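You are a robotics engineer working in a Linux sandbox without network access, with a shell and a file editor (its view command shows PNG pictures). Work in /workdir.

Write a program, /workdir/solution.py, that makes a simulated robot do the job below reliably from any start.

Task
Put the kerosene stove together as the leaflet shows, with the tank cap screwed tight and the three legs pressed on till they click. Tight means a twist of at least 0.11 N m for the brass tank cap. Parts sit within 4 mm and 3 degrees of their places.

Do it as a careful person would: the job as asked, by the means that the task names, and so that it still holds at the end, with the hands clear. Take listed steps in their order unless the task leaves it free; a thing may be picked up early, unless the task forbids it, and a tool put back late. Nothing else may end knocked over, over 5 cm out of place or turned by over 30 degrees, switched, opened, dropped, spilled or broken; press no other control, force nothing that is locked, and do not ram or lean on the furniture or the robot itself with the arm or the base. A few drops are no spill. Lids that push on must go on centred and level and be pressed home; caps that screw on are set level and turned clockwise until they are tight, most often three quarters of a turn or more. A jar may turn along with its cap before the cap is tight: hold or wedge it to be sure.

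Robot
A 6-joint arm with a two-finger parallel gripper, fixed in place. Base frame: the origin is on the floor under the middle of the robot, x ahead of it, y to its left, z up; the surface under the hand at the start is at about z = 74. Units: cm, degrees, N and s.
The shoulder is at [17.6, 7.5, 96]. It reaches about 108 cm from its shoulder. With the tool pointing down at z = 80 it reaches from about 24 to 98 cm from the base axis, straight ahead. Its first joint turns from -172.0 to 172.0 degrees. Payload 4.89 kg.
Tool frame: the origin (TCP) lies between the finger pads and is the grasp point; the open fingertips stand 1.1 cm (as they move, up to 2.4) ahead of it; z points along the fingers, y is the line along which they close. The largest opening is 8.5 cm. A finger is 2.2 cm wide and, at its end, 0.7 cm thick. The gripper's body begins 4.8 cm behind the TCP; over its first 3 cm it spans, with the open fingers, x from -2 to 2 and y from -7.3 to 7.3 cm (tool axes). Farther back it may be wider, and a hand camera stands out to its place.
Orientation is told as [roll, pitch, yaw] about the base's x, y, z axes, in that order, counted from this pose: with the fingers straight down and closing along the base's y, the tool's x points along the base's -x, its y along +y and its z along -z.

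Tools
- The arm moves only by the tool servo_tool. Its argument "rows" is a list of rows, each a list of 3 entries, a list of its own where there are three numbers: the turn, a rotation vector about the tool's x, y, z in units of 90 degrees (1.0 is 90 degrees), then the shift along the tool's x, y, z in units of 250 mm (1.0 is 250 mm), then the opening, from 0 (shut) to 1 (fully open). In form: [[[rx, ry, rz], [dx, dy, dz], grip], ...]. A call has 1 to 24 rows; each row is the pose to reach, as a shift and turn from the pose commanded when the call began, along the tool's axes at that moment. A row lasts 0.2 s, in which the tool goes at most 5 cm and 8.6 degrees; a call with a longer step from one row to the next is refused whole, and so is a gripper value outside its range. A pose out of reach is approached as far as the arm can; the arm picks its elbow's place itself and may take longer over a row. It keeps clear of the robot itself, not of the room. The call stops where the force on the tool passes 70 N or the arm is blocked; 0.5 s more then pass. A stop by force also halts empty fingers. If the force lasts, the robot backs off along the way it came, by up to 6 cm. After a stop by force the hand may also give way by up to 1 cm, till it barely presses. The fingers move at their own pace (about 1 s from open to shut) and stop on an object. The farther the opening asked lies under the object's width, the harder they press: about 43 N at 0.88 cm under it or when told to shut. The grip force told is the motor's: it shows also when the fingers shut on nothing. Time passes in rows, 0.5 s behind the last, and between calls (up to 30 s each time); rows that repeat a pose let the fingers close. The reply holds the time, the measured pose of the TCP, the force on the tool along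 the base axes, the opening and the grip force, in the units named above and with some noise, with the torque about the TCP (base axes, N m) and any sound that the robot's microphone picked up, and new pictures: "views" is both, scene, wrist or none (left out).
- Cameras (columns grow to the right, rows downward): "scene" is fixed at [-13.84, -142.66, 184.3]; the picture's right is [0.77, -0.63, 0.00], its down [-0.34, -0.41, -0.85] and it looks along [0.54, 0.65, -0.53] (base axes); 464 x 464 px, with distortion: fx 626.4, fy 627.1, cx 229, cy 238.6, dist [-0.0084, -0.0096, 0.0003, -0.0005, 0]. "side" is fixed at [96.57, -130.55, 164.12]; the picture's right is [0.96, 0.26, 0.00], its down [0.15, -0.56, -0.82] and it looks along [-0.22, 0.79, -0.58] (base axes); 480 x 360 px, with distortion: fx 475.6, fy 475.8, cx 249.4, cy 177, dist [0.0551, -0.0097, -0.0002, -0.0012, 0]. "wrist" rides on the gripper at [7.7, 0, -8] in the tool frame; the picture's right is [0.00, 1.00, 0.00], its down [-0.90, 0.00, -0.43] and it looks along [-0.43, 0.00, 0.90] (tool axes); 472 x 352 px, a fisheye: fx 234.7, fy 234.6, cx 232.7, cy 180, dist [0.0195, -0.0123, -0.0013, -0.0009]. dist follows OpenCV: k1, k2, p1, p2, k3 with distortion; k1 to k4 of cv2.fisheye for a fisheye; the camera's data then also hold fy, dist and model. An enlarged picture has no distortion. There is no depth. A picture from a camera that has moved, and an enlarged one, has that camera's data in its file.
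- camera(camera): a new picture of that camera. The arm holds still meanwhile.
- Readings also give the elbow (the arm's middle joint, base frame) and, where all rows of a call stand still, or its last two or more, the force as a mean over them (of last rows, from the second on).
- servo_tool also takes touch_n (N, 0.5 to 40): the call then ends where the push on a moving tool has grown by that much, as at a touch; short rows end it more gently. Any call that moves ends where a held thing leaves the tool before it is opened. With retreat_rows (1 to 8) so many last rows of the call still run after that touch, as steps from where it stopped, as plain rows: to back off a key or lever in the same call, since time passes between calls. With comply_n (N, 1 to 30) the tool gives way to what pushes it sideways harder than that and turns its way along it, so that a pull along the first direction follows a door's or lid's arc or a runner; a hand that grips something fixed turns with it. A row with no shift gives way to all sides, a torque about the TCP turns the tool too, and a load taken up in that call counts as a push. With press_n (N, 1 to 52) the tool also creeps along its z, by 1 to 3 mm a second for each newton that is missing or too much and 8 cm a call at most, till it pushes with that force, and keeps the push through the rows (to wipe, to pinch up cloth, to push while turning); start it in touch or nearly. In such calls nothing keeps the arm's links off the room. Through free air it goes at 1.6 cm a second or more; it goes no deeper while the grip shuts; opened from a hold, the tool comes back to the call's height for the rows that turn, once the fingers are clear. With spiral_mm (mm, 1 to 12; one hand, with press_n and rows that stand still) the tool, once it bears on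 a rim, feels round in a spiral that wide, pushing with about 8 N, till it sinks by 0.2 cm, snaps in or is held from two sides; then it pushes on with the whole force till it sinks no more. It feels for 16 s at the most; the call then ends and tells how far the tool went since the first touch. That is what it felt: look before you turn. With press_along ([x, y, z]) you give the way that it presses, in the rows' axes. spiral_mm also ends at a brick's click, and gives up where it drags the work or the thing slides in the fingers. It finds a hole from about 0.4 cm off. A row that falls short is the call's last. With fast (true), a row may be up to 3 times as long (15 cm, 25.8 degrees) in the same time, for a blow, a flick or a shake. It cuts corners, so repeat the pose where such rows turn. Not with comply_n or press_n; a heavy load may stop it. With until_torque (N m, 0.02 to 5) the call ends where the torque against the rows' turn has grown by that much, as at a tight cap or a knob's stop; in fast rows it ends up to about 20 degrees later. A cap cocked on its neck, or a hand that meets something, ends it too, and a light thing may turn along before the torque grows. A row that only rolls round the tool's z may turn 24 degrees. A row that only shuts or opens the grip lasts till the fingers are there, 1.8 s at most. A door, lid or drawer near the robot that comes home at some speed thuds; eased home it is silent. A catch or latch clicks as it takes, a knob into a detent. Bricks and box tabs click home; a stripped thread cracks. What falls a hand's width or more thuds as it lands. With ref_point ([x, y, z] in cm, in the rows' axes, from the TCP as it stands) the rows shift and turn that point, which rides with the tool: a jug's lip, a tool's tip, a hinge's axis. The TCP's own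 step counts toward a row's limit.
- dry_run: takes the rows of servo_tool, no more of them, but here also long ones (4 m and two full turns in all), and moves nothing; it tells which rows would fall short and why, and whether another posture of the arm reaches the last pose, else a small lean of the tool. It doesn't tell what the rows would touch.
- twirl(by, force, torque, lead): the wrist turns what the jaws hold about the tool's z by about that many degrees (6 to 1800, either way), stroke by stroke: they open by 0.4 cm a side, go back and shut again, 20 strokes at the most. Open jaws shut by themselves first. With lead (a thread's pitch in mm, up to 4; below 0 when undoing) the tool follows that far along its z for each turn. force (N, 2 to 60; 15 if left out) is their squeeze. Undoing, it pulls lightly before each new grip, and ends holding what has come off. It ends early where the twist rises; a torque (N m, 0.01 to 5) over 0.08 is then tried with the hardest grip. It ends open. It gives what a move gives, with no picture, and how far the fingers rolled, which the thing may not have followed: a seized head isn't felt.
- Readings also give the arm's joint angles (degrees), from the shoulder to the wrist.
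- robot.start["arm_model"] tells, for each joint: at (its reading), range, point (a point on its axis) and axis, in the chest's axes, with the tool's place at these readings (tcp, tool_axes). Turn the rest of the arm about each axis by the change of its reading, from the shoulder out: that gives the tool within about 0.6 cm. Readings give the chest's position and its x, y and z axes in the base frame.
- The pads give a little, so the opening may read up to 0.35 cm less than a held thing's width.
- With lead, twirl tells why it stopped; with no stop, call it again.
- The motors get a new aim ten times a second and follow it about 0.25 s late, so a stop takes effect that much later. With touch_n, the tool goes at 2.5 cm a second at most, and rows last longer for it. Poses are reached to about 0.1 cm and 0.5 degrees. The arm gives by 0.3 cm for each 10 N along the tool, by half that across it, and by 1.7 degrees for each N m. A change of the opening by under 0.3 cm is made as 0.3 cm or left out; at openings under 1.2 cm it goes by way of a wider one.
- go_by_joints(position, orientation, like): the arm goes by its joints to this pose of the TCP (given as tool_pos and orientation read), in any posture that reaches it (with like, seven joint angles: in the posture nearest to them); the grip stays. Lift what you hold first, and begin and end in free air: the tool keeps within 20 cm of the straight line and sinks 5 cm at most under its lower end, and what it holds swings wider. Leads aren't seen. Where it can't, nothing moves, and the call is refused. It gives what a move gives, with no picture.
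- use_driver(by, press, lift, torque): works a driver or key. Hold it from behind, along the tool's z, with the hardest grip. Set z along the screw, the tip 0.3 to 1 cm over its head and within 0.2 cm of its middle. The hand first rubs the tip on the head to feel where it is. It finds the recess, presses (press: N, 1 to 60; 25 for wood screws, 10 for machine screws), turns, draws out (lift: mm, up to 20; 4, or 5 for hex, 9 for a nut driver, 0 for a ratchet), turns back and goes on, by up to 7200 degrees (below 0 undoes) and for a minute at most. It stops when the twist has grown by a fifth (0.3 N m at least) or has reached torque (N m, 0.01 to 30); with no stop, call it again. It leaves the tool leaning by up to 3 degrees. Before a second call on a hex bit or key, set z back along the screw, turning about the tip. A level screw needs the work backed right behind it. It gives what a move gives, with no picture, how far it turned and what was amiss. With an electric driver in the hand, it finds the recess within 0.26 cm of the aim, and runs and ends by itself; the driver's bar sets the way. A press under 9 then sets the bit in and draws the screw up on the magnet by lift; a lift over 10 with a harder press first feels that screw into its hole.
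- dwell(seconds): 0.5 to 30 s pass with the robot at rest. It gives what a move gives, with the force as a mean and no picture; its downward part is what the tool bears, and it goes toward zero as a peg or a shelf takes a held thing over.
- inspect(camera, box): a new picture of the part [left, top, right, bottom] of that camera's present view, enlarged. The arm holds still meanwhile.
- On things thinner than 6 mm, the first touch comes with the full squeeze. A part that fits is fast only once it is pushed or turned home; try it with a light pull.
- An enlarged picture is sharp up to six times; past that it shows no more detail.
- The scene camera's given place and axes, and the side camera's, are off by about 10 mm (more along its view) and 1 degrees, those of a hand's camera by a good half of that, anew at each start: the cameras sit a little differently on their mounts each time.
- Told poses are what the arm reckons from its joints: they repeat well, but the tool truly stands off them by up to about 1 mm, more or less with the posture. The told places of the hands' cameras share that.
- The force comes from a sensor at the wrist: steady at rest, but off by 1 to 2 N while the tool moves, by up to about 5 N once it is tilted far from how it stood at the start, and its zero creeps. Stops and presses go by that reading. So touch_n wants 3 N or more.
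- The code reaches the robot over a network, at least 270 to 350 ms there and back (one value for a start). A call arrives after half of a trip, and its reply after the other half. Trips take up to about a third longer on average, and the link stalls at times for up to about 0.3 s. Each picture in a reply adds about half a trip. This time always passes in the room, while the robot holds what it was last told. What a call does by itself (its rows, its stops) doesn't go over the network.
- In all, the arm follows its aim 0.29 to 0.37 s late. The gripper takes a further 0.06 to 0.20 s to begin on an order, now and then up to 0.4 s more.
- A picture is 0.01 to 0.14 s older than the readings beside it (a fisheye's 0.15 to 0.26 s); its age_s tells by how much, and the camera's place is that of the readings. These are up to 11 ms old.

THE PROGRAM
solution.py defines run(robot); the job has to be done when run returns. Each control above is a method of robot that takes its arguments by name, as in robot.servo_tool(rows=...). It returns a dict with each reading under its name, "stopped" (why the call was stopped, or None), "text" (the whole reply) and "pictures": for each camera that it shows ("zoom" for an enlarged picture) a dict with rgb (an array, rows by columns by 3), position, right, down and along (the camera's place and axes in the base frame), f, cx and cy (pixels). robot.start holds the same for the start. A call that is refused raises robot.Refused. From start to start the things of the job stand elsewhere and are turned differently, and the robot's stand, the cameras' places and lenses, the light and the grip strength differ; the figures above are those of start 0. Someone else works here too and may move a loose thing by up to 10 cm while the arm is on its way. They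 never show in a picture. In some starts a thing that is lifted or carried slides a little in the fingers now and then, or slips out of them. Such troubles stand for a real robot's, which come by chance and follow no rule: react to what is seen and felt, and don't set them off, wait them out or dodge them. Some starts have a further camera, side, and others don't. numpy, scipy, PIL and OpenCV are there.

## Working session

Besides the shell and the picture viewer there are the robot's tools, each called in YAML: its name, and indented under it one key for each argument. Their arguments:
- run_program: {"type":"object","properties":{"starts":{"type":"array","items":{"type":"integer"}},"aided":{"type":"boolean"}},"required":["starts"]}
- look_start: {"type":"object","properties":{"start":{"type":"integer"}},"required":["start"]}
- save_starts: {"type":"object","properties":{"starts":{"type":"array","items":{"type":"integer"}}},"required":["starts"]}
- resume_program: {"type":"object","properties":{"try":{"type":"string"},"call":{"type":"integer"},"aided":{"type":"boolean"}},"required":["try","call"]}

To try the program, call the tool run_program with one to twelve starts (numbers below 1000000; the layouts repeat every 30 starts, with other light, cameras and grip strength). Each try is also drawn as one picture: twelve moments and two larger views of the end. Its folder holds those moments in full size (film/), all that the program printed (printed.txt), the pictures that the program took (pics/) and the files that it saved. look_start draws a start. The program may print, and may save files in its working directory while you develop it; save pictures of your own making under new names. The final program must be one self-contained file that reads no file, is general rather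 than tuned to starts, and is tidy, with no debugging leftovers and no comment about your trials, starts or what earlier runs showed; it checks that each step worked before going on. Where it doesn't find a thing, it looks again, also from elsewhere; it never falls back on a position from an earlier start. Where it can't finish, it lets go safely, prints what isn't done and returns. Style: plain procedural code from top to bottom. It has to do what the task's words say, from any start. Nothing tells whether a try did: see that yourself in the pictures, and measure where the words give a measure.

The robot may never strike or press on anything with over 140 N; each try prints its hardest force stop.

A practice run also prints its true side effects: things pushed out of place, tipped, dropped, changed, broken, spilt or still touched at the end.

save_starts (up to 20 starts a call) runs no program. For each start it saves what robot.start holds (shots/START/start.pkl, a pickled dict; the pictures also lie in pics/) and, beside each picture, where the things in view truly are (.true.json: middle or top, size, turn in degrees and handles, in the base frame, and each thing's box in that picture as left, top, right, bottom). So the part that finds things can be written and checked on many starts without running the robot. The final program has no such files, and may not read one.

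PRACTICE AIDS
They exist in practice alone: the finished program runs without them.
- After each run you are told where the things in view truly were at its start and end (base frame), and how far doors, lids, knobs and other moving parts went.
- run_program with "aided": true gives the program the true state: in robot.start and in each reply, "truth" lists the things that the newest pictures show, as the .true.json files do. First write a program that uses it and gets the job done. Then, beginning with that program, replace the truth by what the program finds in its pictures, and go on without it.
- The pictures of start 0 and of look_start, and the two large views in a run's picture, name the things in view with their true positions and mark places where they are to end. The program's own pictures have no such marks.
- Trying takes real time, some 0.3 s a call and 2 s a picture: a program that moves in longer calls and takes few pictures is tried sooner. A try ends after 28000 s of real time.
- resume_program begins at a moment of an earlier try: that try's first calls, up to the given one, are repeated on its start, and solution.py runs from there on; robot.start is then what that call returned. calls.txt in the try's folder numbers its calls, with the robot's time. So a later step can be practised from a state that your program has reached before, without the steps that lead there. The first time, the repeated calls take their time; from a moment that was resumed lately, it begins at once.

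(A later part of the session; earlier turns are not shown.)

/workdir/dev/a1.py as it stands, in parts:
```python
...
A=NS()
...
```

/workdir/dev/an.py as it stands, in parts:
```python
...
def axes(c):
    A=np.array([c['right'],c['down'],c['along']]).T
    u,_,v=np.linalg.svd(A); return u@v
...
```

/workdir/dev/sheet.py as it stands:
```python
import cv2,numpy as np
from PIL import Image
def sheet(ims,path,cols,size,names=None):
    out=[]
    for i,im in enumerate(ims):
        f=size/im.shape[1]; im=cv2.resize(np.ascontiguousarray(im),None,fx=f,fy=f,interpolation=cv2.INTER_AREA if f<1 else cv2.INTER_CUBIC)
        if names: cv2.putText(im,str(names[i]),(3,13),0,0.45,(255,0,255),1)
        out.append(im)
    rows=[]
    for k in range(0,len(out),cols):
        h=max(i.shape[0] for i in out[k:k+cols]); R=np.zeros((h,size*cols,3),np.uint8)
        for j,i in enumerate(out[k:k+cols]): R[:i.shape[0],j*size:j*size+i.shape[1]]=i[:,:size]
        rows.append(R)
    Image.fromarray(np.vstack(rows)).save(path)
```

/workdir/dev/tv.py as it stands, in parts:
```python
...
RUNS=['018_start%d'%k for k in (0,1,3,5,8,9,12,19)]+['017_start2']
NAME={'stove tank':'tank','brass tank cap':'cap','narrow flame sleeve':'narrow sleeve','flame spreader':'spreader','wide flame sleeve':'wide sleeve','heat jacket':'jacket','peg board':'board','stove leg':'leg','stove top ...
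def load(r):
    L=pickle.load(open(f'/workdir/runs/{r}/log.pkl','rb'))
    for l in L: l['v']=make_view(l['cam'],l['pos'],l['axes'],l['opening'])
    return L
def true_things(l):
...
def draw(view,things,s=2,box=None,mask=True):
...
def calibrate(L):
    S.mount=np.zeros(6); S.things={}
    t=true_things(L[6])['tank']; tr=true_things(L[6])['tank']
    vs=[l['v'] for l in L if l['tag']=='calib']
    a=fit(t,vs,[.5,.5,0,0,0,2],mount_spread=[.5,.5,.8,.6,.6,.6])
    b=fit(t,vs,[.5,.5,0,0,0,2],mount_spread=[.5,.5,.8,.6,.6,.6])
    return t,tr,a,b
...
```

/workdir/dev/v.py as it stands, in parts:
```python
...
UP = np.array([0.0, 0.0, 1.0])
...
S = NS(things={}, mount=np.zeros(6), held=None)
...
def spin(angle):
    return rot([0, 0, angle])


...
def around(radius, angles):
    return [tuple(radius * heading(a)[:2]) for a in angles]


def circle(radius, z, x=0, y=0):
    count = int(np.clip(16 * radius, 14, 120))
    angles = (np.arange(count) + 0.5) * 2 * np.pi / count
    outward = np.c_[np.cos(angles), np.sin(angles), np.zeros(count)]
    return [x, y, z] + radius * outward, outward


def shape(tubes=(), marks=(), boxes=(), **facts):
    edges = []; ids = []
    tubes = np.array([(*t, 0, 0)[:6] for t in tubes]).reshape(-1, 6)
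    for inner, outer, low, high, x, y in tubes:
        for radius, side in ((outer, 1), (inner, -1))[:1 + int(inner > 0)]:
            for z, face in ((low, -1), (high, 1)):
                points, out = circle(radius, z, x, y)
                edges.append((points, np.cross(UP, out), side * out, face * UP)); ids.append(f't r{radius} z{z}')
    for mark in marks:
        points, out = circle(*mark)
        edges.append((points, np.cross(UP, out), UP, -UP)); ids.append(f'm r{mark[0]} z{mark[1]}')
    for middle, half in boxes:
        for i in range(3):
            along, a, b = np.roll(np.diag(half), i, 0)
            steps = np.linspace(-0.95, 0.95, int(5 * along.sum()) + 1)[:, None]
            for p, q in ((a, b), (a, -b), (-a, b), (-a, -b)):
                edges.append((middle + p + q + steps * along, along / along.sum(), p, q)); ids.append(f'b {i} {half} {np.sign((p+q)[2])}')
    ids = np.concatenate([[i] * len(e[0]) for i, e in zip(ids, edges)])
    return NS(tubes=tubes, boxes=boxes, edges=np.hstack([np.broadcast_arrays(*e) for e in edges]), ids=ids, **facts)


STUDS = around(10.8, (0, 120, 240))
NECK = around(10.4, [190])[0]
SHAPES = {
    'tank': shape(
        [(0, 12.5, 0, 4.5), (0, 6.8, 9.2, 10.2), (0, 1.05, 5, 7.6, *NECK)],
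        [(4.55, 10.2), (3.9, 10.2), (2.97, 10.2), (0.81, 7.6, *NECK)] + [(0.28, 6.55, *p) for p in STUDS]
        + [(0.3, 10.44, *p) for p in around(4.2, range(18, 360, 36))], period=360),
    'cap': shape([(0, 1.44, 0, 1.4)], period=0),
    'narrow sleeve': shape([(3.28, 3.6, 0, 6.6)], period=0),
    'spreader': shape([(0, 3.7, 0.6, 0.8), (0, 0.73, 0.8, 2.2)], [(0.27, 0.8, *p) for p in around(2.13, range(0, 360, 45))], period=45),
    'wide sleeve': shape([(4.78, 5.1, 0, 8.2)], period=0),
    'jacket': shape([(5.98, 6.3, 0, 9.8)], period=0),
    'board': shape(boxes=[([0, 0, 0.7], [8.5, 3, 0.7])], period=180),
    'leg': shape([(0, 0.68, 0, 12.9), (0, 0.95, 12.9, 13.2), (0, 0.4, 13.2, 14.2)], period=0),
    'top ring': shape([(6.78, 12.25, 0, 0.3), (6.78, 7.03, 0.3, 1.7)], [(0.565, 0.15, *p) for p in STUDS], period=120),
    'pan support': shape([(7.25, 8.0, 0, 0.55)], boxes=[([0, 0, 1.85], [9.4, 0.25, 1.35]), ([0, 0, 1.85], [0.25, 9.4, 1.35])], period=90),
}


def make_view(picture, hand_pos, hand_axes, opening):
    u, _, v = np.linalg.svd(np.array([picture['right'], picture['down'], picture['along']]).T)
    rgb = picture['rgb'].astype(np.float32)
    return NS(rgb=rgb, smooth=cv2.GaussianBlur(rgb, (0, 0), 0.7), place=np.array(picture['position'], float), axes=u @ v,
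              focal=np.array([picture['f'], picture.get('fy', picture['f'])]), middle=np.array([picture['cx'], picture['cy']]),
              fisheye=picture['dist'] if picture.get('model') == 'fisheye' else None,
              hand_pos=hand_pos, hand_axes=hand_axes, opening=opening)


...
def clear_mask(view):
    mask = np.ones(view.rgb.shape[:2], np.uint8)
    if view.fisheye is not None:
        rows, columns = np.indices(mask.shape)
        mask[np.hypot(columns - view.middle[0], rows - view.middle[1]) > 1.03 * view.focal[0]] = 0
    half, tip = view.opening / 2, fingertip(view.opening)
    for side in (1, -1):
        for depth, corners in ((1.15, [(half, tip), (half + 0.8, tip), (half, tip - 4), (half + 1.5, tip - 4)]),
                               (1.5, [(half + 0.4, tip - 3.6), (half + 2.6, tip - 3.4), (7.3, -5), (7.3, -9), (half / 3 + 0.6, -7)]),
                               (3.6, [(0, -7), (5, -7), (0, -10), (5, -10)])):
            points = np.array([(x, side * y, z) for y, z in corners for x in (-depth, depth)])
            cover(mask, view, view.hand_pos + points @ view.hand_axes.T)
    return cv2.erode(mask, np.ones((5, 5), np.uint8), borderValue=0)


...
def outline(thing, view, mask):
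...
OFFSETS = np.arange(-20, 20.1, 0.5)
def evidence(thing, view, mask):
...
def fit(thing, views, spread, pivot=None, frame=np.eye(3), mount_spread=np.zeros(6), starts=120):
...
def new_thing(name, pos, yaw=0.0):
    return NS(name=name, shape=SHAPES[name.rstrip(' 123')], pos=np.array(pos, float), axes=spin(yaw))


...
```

View /workdir/dev/t.png

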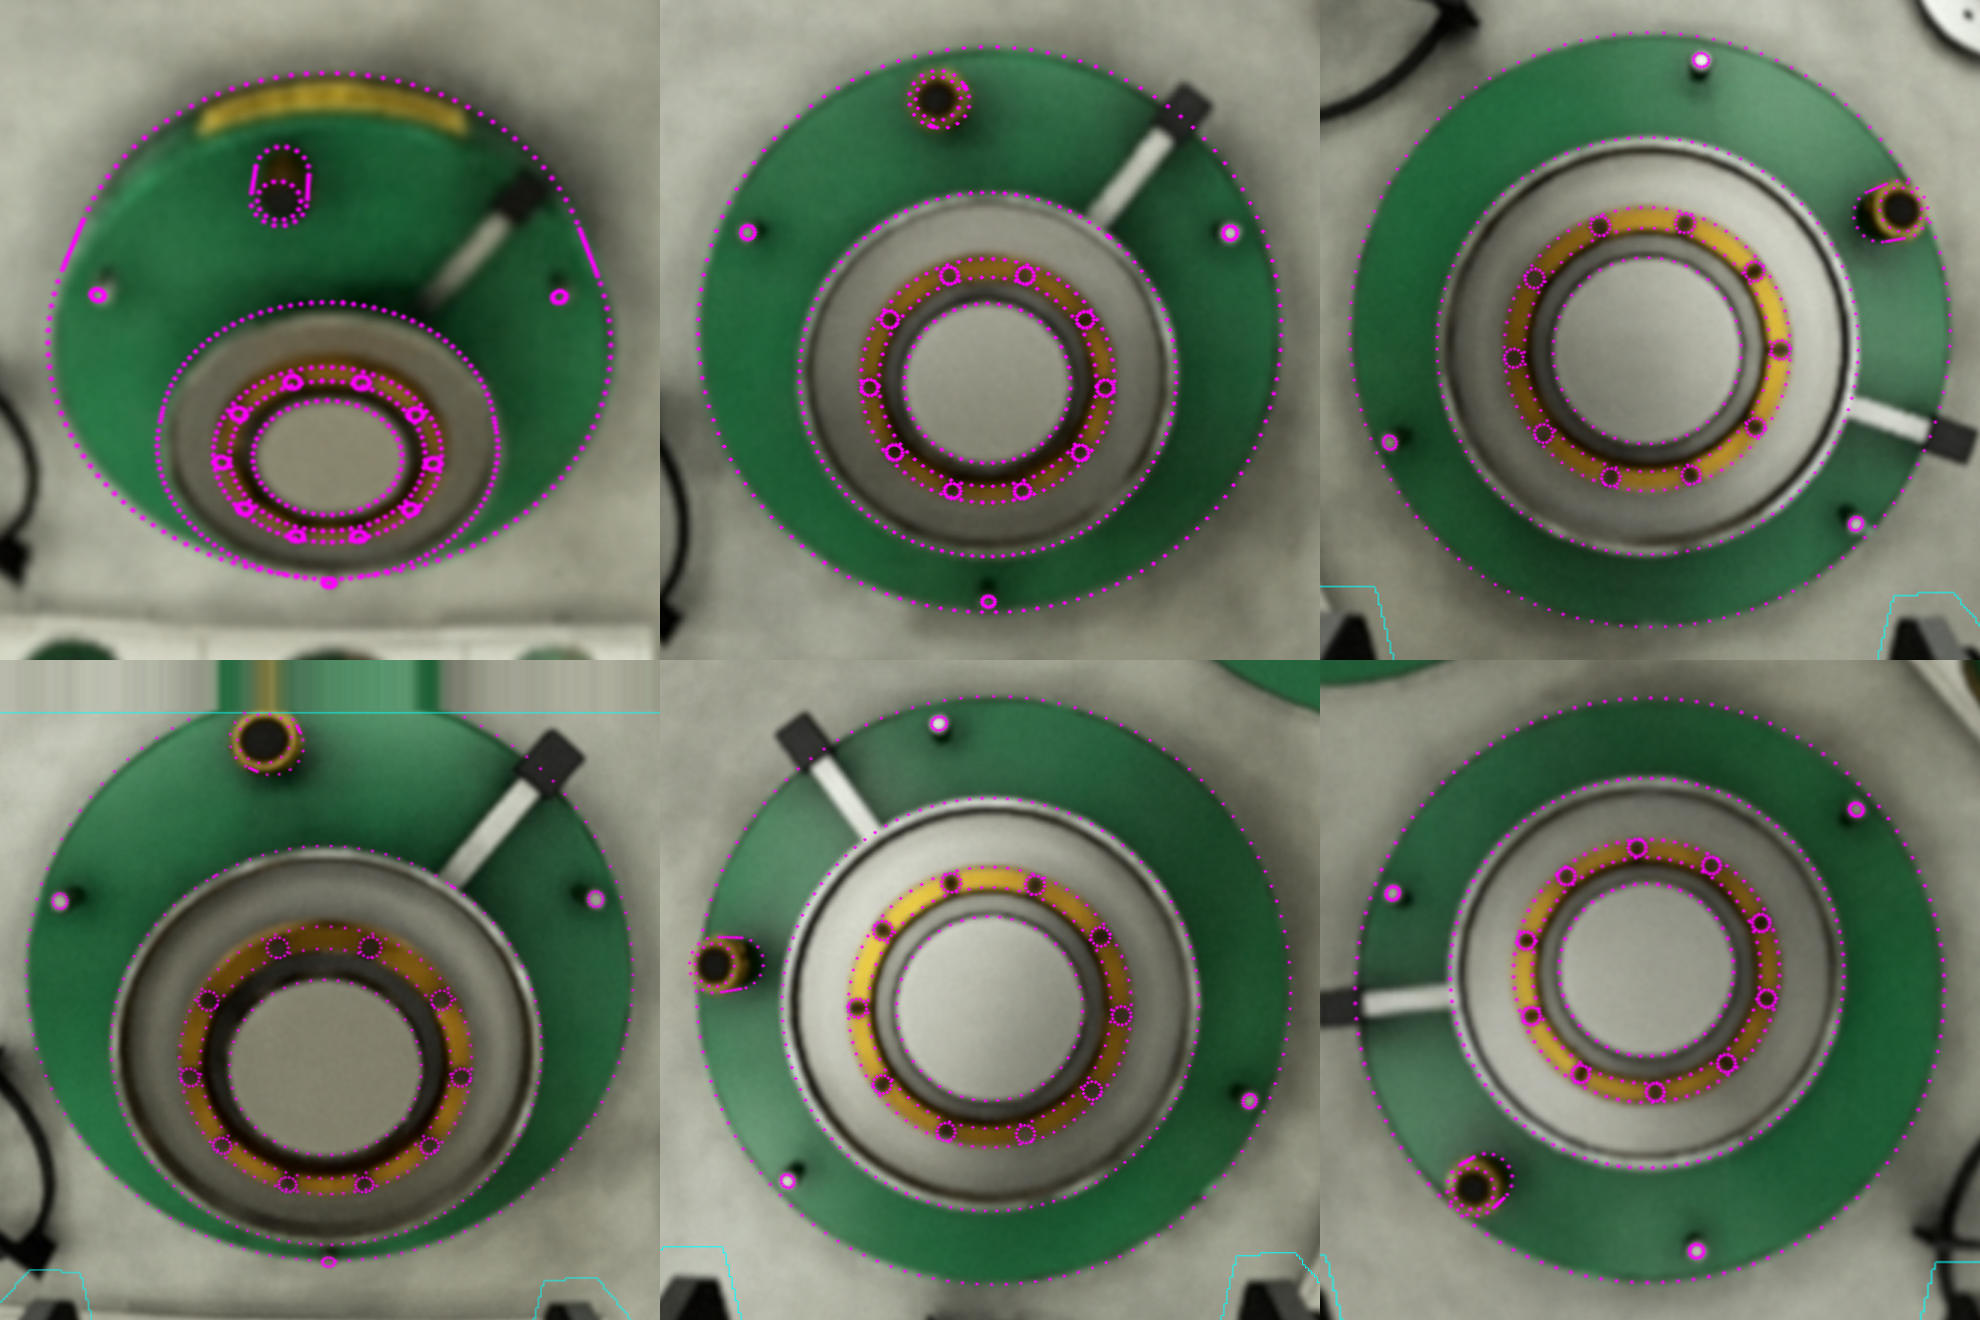

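```bash
cd /workdir; cat > dev/geo.py <<'E'
from tv import *
import collections
def rows(t,view):
    m=clear_mask(view); P,pull,st,wh=evidence(t,view,m); ids=S.ids
    if not len(P): return []
    _,T=outline(t,view,m); out=np.cross(T,t.axes[:,2])
    sc=st*np.exp(-0.5*(OFFSETS/2.0)**2); k=sc.argmax(1); i=np.arange(len(P))
    R=[]
    for j in i:
        o=out[j]
        if ids[j][0]=='s': 
            d=(P[j]-t.pos); d-=t.axes[:,2]*(d@t.axes[:,2]); o=d/np.linalg.norm(d)
        if ids[j][0]=='b':
            d=(P[j]-t.pos); o=o*np.sign(o@d)
        R.append((t.name.rstrip(' 123')+' '+ids[j],pull[j]@o,pull[j]@t.axes[:,2],wh[j,k[j]],st[j,k[j]]*(abs(wh[j,k[j]])<3)))
    return R
D=collections.defaultdict(list)
for r in RUNS:
    L=load(r); t,tr,a,b=calibrate(L)
    for l in L:
        if l['tag'] in('calib',): 
            for x in rows(t,l['v']): D[x[0]].append(x[1:])
        if l['tag'].split()[0] in('look','hover'):
            n=l['tag'].split(' ',1)[1]; n=NAME.get(n,n); S.things=true_things(l)
            for k,o in S.things.items():
                if (k.startswith(n) or (n=='leg' and k=='board')) and o.pos[2]<76:
                    if k=='board': o.pos[2]=74
                    if k=='spreader':
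                        best=max(range(0,45,3),key=lambda y:fit(new_thing(k,o.pos,y),[l['v']],[.05,.05,0,0,0,1],starts=1)); 
                        if r==RUNS[0] or 1: pass
                        o.axes=spin(best)
                    fit(o,[l['v']],[.06,.06,0,0,0,1],starts=5)
                    for x in rows(o,l['v']): D[x[0]].append(x[1:])
for k,v in sorted(D.items()):
    v=np.array(v); w=v[:,3].copy(); A=v[:,:2]; x=np.zeros(2)
    for it in range(8):
        ww=w/(1+((A@x-v[:,2])/0.6)**2); x=np.linalg.solve(A.T@(A*ww[:,None])+np.diag([1,100]),A.T@(ww*v[:,2]))
    e=A@x-v[:,2]; dr=(A[:,0]*ww)@v[:,2]/((A[:,0]**2)@ww)
    print(f'{k:45s} n={len(v):5d} str={w.mean():.2f} dr={x[0]:+.3f} dz={x[1]:+.3f} (dr only {dr:+.3f}) mad={np.median(abs(e[w>.3])):.2f}')
E
cd dev; python3 geo.py
```

```text
board b 0 [8.5, 3, 0.7] -1.0                  n= 2322 str=0.67 dr=-0.021 dz=-0.075 (dr only -0.015) mad=0.45
board b 0 [8.5, 3, 0.7] 1.0                   n= 1649 str=0.67 dr=-0.014 dz=-0.075 (dr only -0.035) mad=0.28
board b 1 [8.5, 3, 0.7] 0.0                   n=  432 str=0.45 dr=+0.000 dz=+0.000 (dr only +nan) mad=0.65
board b 2 [8.5, 3, 0.7] -1.0                  n=   64 str=0.62 dr=-0.025 dz=+0.012 (dr only -0.026) mad=0.48
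board b 2 [8.5, 3, 0.7] 1.0                   n= 1476 str=0.57 dr=-0.002 dz=-0.137 (dr only -0.035) mad=0.33
cap s r1.44                                   n=  144 str=0.66 dr=+0.003 dz=+0.000 (dr only +0.003) mad=0.54
cap t r1.44 z0.0                              n=  184 str=0.80 dr=+0.038 dz=+0.054 (dr only +0.025) mad=0.29
cap t r1.44 z1.4                              n=  230 str=0.75 dr=-0.009 dz=+0.065 (dr only +0.014) mad=0.27
jacket s r6.3                                 n= 1216 str=0.68 dr=-0.059 dz=-0.000 (dr only -0.059) mad=0.56
jacket t r5.98 z0.0                           n= 1000 str=0.68 dr=+0.012 dz=-0.074 (dr only -0.021) mad=0.23
jacket t r5.98 z9.8                           n=  594 str=0.88 dr=-0.021 dz=-0.057 (dr only -0.005) mad=0.24
jacket t r6.3 z0.0                            n=  602 str=0.67 dr=+0.000 dz=-0.014 (dr only +0.003) mad=0.13
jacket t r6.3 z9.8                            n= 1207 str=0.90 dr=-0.015 dz=-0.106 (dr only -0.058) mad=0.33
leg s r0.4                                    n=  629 str=0.62 dr=+0.001 dz=-0.000 (dr only +0.001) mad=0.22
leg s r0.68                                   n= 7818 str=0.57 dr=+0.039 dz=-0.000 (dr only +0.039) mad=0.24
leg t r0.4 z13.2                              n=  707 str=0.63 dr=-0.027 dz=-0.000 (dr only -0.027) mad=0.24
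leg t r0.4 z14.2                              n=  753 str=0.47 dr=+0.001 dz=-0.013 (dr only -0.002) mad=0.47
leg t r0.68 z0.0                              n=  710 str=0.64 dr=+0.053 dz=+0.017 (dr only +0.050) mad=0.23
leg t r0.95 z12.9                             n=  713 str=0.66 dr=-0.012 dz=+0.270 (dr only -0.075) mad=0.30
leg t r0.95 z13.2                             n=  839 str=0.56 dr=-0.013 dz=-0.009 (dr only -0.016) mad=0.31
narrow sleeve s r3.6                          n=  840 str=0.67 dr=-0.011 dz=+0.000 (dr only -0.011) mad=0.69
narrow sleeve t r3.28 z0.0                    n=  517 str=0.47 dr=+0.085 dz=-0.087 (dr only +0.053) mad=0.44
narrow sleeve t r3.28 z6.6                    n=  382 str=0.83 dr=-0.024 dz=-0.025 (dr only -0.017) mad=0.18
narrow sleeve t r3.6 z0.0                     n=  405 str=0.60 dr=+0.008 dz=-0.059 (dr only +0.017) mad=0.31
narrow sleeve t r3.6 z6.6                     n=  727 str=0.92 dr=-0.034 dz=+0.011 (dr only -0.029) mad=0.21
pan support b 0 [0.25, 9.4, 1.35] 1.0         n=   54 str=0.25 dr=-0.131 dz=+0.001 (dr only -0.131) mad=0.18
pan support b 0 [9.4, 0.25, 1.35] -1.0        n=  697 str=0.54 dr=-0.242 dz=-0.101 (dr only -0.227) mad=0.64
pan support b 0 [9.4, 0.25, 1.35] 1.0         n=  743 str=0.76 dr=-0.085 dz=+0.014 (dr only -0.080) mad=0.14
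pan support b 1 [0.25, 9.4, 1.35] 0.0         n=  189 str=0.86 dr=+0.000 dz=-0.000 (dr only +nan) mad=0.95
pan support b 1 [9.4, 0.25, 1.35] 0.0         n=  189 str=0.84 dr=+0.000 dz=+0.000 (dr only +nan) mad=0.84
pan support b 2 [0.25, 9.4, 1.35] -1.0        n=  696 str=0.31 dr=-0.160 dz=-0.161 (dr only -0.115) mad=1.76
pan support b 2 [0.25, 9.4, 1.35] 1.0         n=  741 str=0.81 dr=-0.085 dz=+0.038 (dr only -0.070) mad=0.11
pan support b 2 [9.4, 0.25, 1.35] 1.0         n=   54 str=0.24 dr=-0.101 dz=-0.003 (dr only -0.102) mad=0.17
pan support t r7.25 z0.0                      n= 1636 str=0.85 dr=+0.010 dz=+0.055 (dr only +0.030) mad=0.16
pan support t r7.25 z0.55                     n=  281 str=0.83 dr=-0.014 dz=-0.002 (dr only -0.014) mad=0.13
pan support t r8.0 z0.0                       n=  104 str=0.95 dr=-0.068 dz=+0.001 (dr only -0.068) mad=0.11
pan support t r8.0 z0.55                      n= 1880 str=0.87 dr=-0.056 dz=-0.012 (dr only -0.060) mad=0.15
spreader m r0.27 z0.8                         n= 2016 str=0.94 dr=-0.016 dz=-0.026 (dr only -0.016) mad=0.15
spreader s r0.73                              n=  144 str=0.53 dr=-0.107 dz=-0.000 (dr only -0.107) mad=0.89
spreader t r0.73 z0.8                         n=  119 str=0.60 dr=-0.015 dz=-0.010 (dr only -0.012) mad=0.19
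spreader t r0.73 z2.2                         n=  133 str=0.39 dr=-0.178 dz=-0.049 (dr only -0.194) mad=0.39
spreader t r3.7 z0.6                          n=  373 str=0.91 dr=-0.038 dz=+0.026 (dr only -0.042) mad=0.25
spreader t r3.7 z0.8                          n=  667 str=0.58 dr=-0.027 dz=-0.043 (dr only -0.038) mad=0.25
tank m r0.28 z6.55                            n= 1890 str=0.83 dr=+0.004 dz=+0.015 (dr only +0.004) mad=0.15
tank m r0.3 z10.44                            n= 6300 str=0.57 dr=-0.022 dz=-0.052 (dr only -0.026) mad=0.31
tank m r0.81 z7.6                             n=  630 str=0.93 dr=-0.076 dz=+0.087 (dr only -0.074) mad=0.30
tank m r2.97 z10.2                            n= 2115 str=0.95 dr=-0.016 dz=+0.022 (dr only -0.013) mad=0.16
tank m r3.9 z10.2                             n= 2790 str=0.84 dr=-0.012 dz=-0.051 (dr only -0.021) mad=0.17
tank m r4.55 z10.2                            n= 3240 str=0.73 dr=+0.084 dz=-0.266 (dr only +0.033) mad=0.35
tank s r1.05                                  n=  720 str=0.60 dr=-0.030 dz=-0.000 (dr only -0.030) mad=0.53
tank s r6.8                                   n=  108 str=0.90 dr=+0.024 dz=-0.000 (dr only +0.024) mad=0.34
tank t r1.05 z5.0                             n=  316 str=0.79 dr=-0.041 dz=-0.032 (dr only -0.036) mad=0.24
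tank t r1.05 z7.6                             n=  398 str=0.79 dr=+0.016 dz=-0.390 (dr only -0.045) mad=0.58
tank t r12.5 z4.5                             n= 5323 str=0.86 dr=-0.029 dz=+0.014 (dr only -0.024) mad=0.18
tank t r6.8 z10.2                             n= 4454 str=0.92 dr=+0.031 dz=+0.037 (dr only +0.043) mad=0.19
tank t r6.8 z9.2                              n=  406 str=0.91 dr=-0.030 dz=+0.107 (dr only -0.036) mad=0.40
top ring s r7.03                              n=  176 str=0.76 dr=+0.007 dz=-0.000 (dr only +0.007) mad=0.30
top ring t r12.25 z0.0                        n=   16 str=0.89 dr=-0.077 dz=+0.001 (dr only -0.077) mad=0.10
top ring t r12.25 z0.3                        n= 2309 str=0.89 dr=-0.049 dz=-0.017 (dr only -0.055) mad=0.18
top ring t r6.78 z0.0                         n= 1577 str=0.84 dr=+0.006 dz=+0.023 (dr only +0.016) mad=0.18
top ring t r6.78 z0.3                         n= 1629 str=0.85 dr=-0.000 dz=-0.264 (dr only -0.115) mad=0.18
top ring t r6.78 z1.7                         n=  576 str=0.85 dr=-0.020 dz=-0.132 (dr only +0.000) mad=0.22
top ring t r7.03 z0.3                         n=  571 str=0.61 dr=-0.054 dz=-0.022 (dr only -0.052) mad=0.63
top ring t r7.03 z1.7                         n= 1615 str=0.79 dr=+0.030 dz=-0.034 (dr only +0.020) mad=0.57
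wide sleeve s r5.1                            n= 1026 str=0.52 dr=+0.021 dz=+0.000 (dr only +0.021) mad=0.39
wide sleeve t r4.78 z0.0                      n=  909 str=0.59 dr=+0.041 dz=-0.044 (dr only +0.028) mad=0.49
wide sleeve t r4.78 z8.2                      n=  465 str=0.89 dr=-0.031 dz=-0.086 (dr only -0.015) mad=0.22
wide sleeve t r5.1 z0.0                       n=  470 str=0.54 dr=-0.030 dz=+0.102 (dr only -0.040) mad=0.40
wide sleeve t r5.1 z8.2                       n=  988 str=0.64 dr=+0.003 dz=-0.251 (dr only -0.077) mad=0.91/workdir/dev/geo.py:38: RuntimeWarning: invalid value encountered in scalar divide
  e=A@x-v[:,2]; dr=(A[:,0]*ww)@v[:,2]/((A[:,0]**2)@ww)
```

```bash
cd /workdir/dev; cat > ov.py <<'E'
from tv import *
ims=[];names=[]
for r in sys.argv[1].split(','):
    L=load(r); calibrate(L)
    for tag in sys.argv[2].split(','):
        l=[l for l in L if l['tag']==tag][-1]
        n=tag.split(' ',1)[1].replace(' zoom',''); n=NAME.get(n,n); S.things=true_things(l); T=[]
        for k,o in S.things.items():
            if k.startswith(n):
                if k=='spreader': o.axes=spin(o.t['yaw'])
                held=l['held'] and np.hypot(*(o.pos-l['pos'])[:2])<8 and (n!='leg' or np.hypot(*(o.pos-l['pos'])[:2])<2)
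                s=fit(o,[l['v']],[.1,.1,.1,1,1,1] if held else [.1,.1,0,0,0,1],starts=20); T.append(o)
        ims.append(draw(l['v'],T,4,12)); names.append(f'{r} {tag} {s:.2f}')
sheet(ims,'t.png',int(sys.argv[3]),1980//int(sys.argv[3]),names)
E
python3 ov.py 018_start9 "hover pan support,above pan support,hover wide flame sleeve,above wide flame sleeve,hover leg,above stove leg zoom,above brass tank cap zoom,above stove top ring,above flame spreader" 3
```

```text
(no output)
```

View /workdir/dev/t.png

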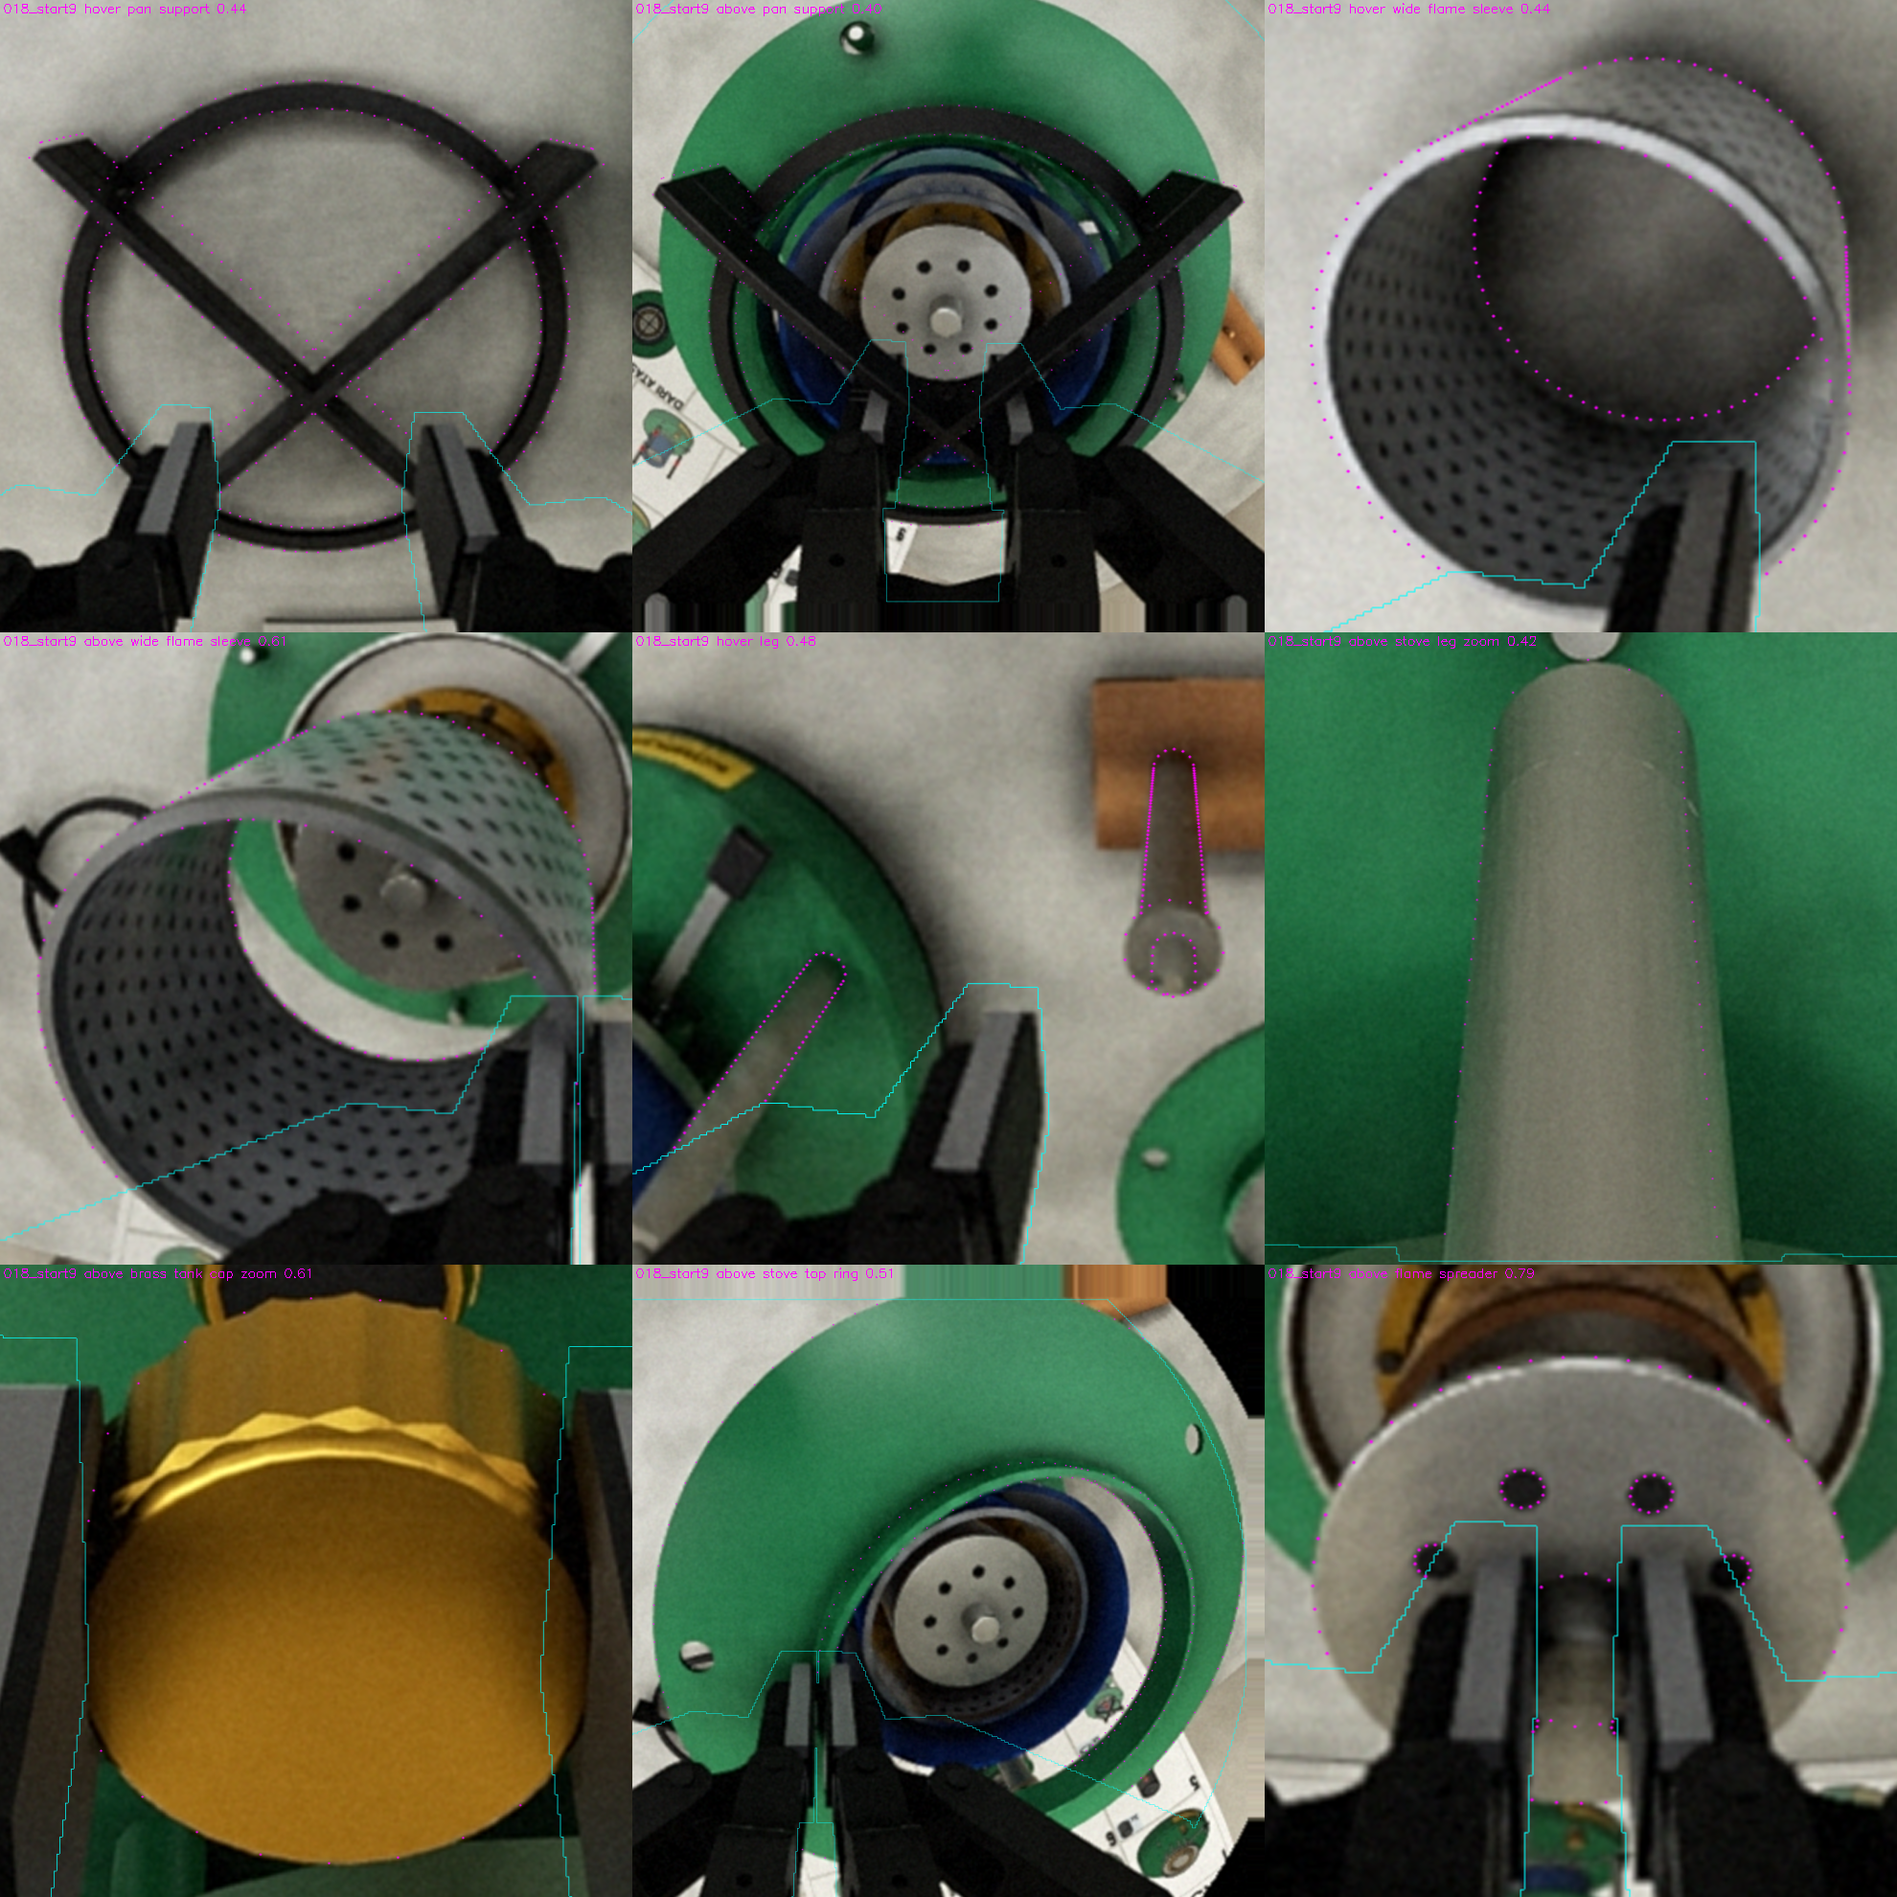

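```bash
cd /workdir/dev; python3 - <<'E'
s=open('v.py').read()
s=s.replace("count = int(np.clip(16 * radius, 14, 120))","count = int(min(10 + 22 * radius, 120))")
s=s.replace("edges.append((points, np.cross(UP, out), side * out, face * UP));","edges.append((points, np.cross(UP, out), -UP if inner and face > 0 else side * out, face * UP));")
a=s.index("SHAPES = {"); b=s.index("def make_view")
s=s[:a]+'''SHAPES = {
    'tank': shape(
        [(0, 12.48, 0, 4.5), (0, 6.83, 9.4, 10.2), (0, 1.0, 5, 7.45, *NECK)],
        [(3.89, 10.2), (2.96, 10.2), (0.75, 7.6, *NECK)] + [(0.28, 6.55, *p) for p in STUDS]
        + [(0.28, 10.4, *p) for p in around(4.2, range(18, 360, 36))], period=360),
    'cap': shape([(0, 1.44, 0, 1.45)], period=0),
    'narrow sleeve': shape([(3.27, 3.58, 0, 6.6)], period=0),
    'spreader': shape([(0, 3.67, 0.6, 0.8), (0, 0.7, 0.8, 2.1)], [(0.26, 0.8, *p) for p in around(2.13, range(0, 360, 45))], period=45),
    'wide sleeve': shape([(4.77, 5.09, 0, 8.2)], period=0),
    'jacket': shape([(5.97, 6.28, 0, 9.8)], period=0),
    'board': shape(boxes=[([0, 0, 0.68], [8.48, 2.98, 0.68])], period=180),
    'leg': shape([(0, 0.72, 0, 13.05), (0, 0.94, 13.05, 13.2), (0, 0.39, 13.2, 14.2)], period=0),
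    'top ring': shape([(7.03, 12.2, 0, 0.3), (6.78, 7.03, 0, 1.7)], [(0.565, 0.15, *p) for p in STUDS], period=120),
    'pan support': shape([(7.25, 7.95, 0, 0.55)], boxes=[([0, 0, 2.5], [9.3, 0.17, 0.7]), ([0, 0, 2.5], [0.17, 9.3, 0.7])], period=90),
}


'''+s[b:]
s=s.replace("""((1.15, [(half, tip), (half + 0.8, tip), (half, tip - 4), (half + 1.5, tip - 4)]),
                               (1.5, [(half + 0.4, tip - 3.6), (half + 2.6, tip - 3.4), (7.3, -5), (7.3, -9), (half / 3 + 0.6, -7)]),""","""((1.1, [(half + 0.1, tip - 0.2), (half + 0.7, tip - 0.2), (half + 0.1, tip - 5), (half + 2, tip - 5)]),
                               (1.5, [(half + 0.5, tip - 4.8), (half + 2.8, tip - 4.6), (7.3, -6), (7.3, -9), (half / 3 + 0.6, -7)]),""")
open('v.py','w').write(s)
E
python3 geo.py 2>/dev/null | grep -v board; cat > ov2.py <<'E'
from tv import *
ims=[]
for r in ('018_start19','018_start12','017_start2'):
    L=load(r); calibrate(L)
    for tag in ('calib','hover brass tank cap','carried stove leg','carried heat jacket'):
        ims.append(draw([l for l in L if l['tag']==tag][0]['v'],[],1))
sheet(ims,'t.png',4,472)
E
python3 ov2.py
```

```text
cap s r1.44                                   n=  144 str=0.65 dr=+0.006 dz=-0.000 (dr only +0.006) mad=0.58
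cap t r1.44 z0.0                              n=  325 str=0.80 dr=+0.039 dz=+0.085 (dr only +0.018) mad=0.23
cap t r1.44 z1.45                             n=  413 str=0.75 dr=-0.013 dz=+0.045 (dr only +0.002) mad=0.21
jacket s r6.28                                n= 1216 str=0.68 dr=-0.048 dz=+0.000 (dr only -0.048) mad=0.57
jacket t r5.97 z0.0                           n= 1267 str=0.67 dr=+0.011 dz=-0.031 (dr only -0.003) mad=0.24
jacket t r5.97 z9.8                           n= 2226 str=0.89 dr=+0.009 dz=+0.061 (dr only +0.010) mad=0.47
jacket t r6.28 z0.0                           n=  725 str=0.67 dr=+0.014 dz=+0.038 (dr only +0.006) mad=0.15
jacket t r6.28 z9.8                           n= 2226 str=0.84 dr=-0.004 dz=-0.086 (dr only -0.015) mad=0.27
leg s r0.39                                   n=  630 str=0.62 dr=+0.012 dz=+0.000 (dr only +0.012) mad=0.21
leg s r0.72                                   n= 8100 str=0.56 dr=+0.005 dz=+0.000 (dr only +0.005) mad=0.23
leg t r0.39 z13.2                             n=  907 str=0.63 dr=-0.014 dz=-0.030 (dr only -0.007) mad=0.23
leg t r0.39 z14.2                             n=  979 str=0.45 dr=+0.008 dz=-0.035 (dr only -0.001) mad=0.42
leg t r0.72 z0.0                              n= 1265 str=0.64 dr=+0.023 dz=+0.013 (dr only +0.021) mad=0.19
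leg t r0.94 z13.05                            n= 1442 str=0.66 dr=+0.004 dz=+0.107 (dr only -0.021) mad=0.20
leg t r0.94 z13.2                             n= 1670 str=0.56 dr=-0.003 dz=-0.036 (dr only -0.013) mad=0.24
narrow sleeve s r3.58                         n=  840 str=0.68 dr=-0.004 dz=+0.000 (dr only -0.004) mad=0.77
narrow sleeve t r3.27 z0.0                    n=  797 str=0.48 dr=+0.100 dz=-0.091 (dr only +0.066) mad=0.45
narrow sleeve t r3.27 z6.6                    n= 1610 str=0.84 dr=-0.001 dz=+0.029 (dr only +0.002) mad=0.37
narrow sleeve t r3.58 z0.0                    n=  622 str=0.61 dr=+0.020 dz=-0.059 (dr only +0.030) mad=0.31
narrow sleeve t r3.58 z6.6                    n= 1749 str=0.86 dr=+0.004 dz=-0.009 (dr only +0.002) mad=0.27
pan support b 0 [0.17, 9.3, 0.7] 1.0          n=   27 str=0.64 dr=+0.011 dz=-0.005 (dr only +0.010) mad=0.16
pan support b 0 [9.3, 0.17, 0.7] -1.0         n=  736 str=0.77 dr=-0.024 dz=+0.044 (dr only -0.037) mad=0.12
pan support b 0 [9.3, 0.17, 0.7] 1.0          n=  732 str=0.79 dr=+0.008 dz=-0.050 (dr only -0.011) mad=0.12
pan support b 1 [0.17, 9.3, 0.7] 0.0          n=  108 str=0.86 dr=+0.000 dz=+0.000 (dr only +nan) mad=0.15
pan support b 1 [9.3, 0.17, 0.7] 0.0          n=  108 str=0.86 dr=+0.000 dz=-0.000 (dr only +nan) mad=0.20
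pan support b 2 [0.17, 9.3, 0.7] -1.0         n=  734 str=0.77 dr=-0.062 dz=-0.036 (dr only -0.050) mad=0.11
pan support b 2 [0.17, 9.3, 0.7] 1.0          n=  732 str=0.82 dr=+0.009 dz=-0.045 (dr only -0.009) mad=0.10
pan support b 2 [9.3, 0.17, 0.7] 1.0          n=   27 str=0.43 dr=+0.022 dz=+0.012 (dr only +0.025) mad=0.14
pan support t r7.25 z0.0                      n= 1705 str=0.85 dr=+0.024 dz=+0.023 (dr only +0.033) mad=0.14
pan support t r7.25 z0.55                     n= 1993 str=0.82 dr=-0.013 dz=-0.004 (dr only -0.014) mad=0.47
pan support t r7.95 z0.0                      n=  120 str=0.95 dr=-0.003 dz=+0.004 (dr only -0.003) mad=0.12
pan support t r7.95 z0.55                     n= 1992 str=0.88 dr=+0.010 dz=-0.047 (dr only -0.003) mad=0.15
spreader m r0.26 z0.8                         n= 2160 str=0.94 dr=-0.006 dz=-0.008 (dr only -0.007) mad=0.16
spreader s r0.7                               n=  144 str=0.55 dr=-0.090 dz=+0.000 (dr only -0.090) mad=0.93
spreader t r0.7 z0.8                          n=  213 str=0.62 dr=+0.011 dz=-0.003 (dr only +0.012) mad=0.18
spreader t r0.7 z2.1                          n=  237 str=0.48 dr=-0.126 dz=-0.020 (dr only -0.133) mad=0.46
spreader t r3.67 z0.6                         n=  569 str=0.91 dr=-0.010 dz=+0.055 (dr only -0.019) mad=0.24
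spreader t r3.67 z0.8                         n= 1043 str=0.57 dr=+0.001 dz=-0.029 (dr only -0.007) mad=0.25
tank m r0.28 z10.4                            n= 7200 str=0.56 dr=-0.002 dz=-0.023 (dr only -0.004) mad=0.32
tank m r0.28 z6.55                            n= 2160 str=0.83 dr=+0.004 dz=+0.012 (dr only +0.004) mad=0.16
tank m r0.75 z7.6                             n= 1170 str=0.93 dr=-0.015 dz=+0.103 (dr only -0.014) mad=0.29
tank m r2.96 z10.2                            n= 3375 str=0.95 dr=-0.002 dz=-0.001 (dr only -0.002) mad=0.16
tank m r3.89 z10.2                            n= 4275 str=0.85 dr=+0.002 dz=-0.071 (dr only -0.010) mad=0.18
tank s r1.0                                   n=  720 str=0.62 dr=-0.033 dz=+0.000 (dr only -0.033) mad=0.71
tank t r1.0 z5.0                              n=  604 str=0.82 dr=-0.004 dz=-0.074 (dr only +0.008) mad=0.26
tank t r1.0 z7.45                             n=  827 str=0.84 dr=+0.080 dz=-0.432 (dr only +0.008) mad=0.58
tank t r12.48 z4.5                            n= 5336 str=0.86 dr=-0.004 dz=+0.004 (dr only -0.002) mad=0.18
tank t r6.83 z10.2                            n= 4953 str=0.92 dr=+0.008 dz=+0.019 (dr only +0.013) mad=0.17
tank t r6.83 z9.4                             n=  447 str=0.90 dr=-0.042 dz=+0.109 (dr only -0.048) mad=0.36
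top ring s r7.03                              n=  220 str=0.75 dr=-0.003 dz=+0.000 (dr only -0.003) mad=0.30
top ring t r12.2 z0.0                         n=   17 str=0.89 dr=-0.027 dz=+0.001 (dr only -0.027) mad=0.11
top ring t r12.2 z0.3                         n= 2365 str=0.89 dr=-0.005 dz=-0.010 (dr only -0.009) mad=0.15
top ring t r6.78 z0.0                         n= 1831 str=0.85 dr=-0.001 dz=+0.036 (dr only +0.016) mad=0.17
top ring t r6.78 z1.7                         n= 2447 str=0.86 dr=-0.015 dz=-0.017 (dr only -0.018) mad=0.23
top ring t r7.03 z0.0                         n=  447 str=0.75 dr=-0.036 dz=+0.080 (dr only -0.037) mad=0.38
top ring t r7.03 z0.3                         n=  713 str=0.62 dr=-0.025 dz=-0.015 (dr only -0.025) mad=0.56
top ring t r7.03 z1.7                         n= 2439 str=0.80 dr=+0.006 dz=+0.015 (dr only +0.007) mad=0.44
wide sleeve s r5.09                           n= 1026 str=0.52 dr=+0.030 dz=+0.000 (dr only +0.030) mad=0.38
wide sleeve t r4.77 z0.0                      n= 1363 str=0.59 dr=+0.050 dz=-0.039 (dr only +0.039) mad=0.49
wide sleeve t r4.77 z8.2                      n= 2112 str=0.91 dr=+0.005 dz=+0.018 (dr only +0.007) mad=0.22
wide sleeve t r5.09 z0.0                      n=  699 str=0.54 dr=-0.021 dz=+0.171 (dr only -0.037) mad=0.36
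wide sleeve t r5.09 z8.2                      n= 2226 str=0.69 dr=-0.029 dz=-0.162 (dr only -0.037) mad=0.90
```

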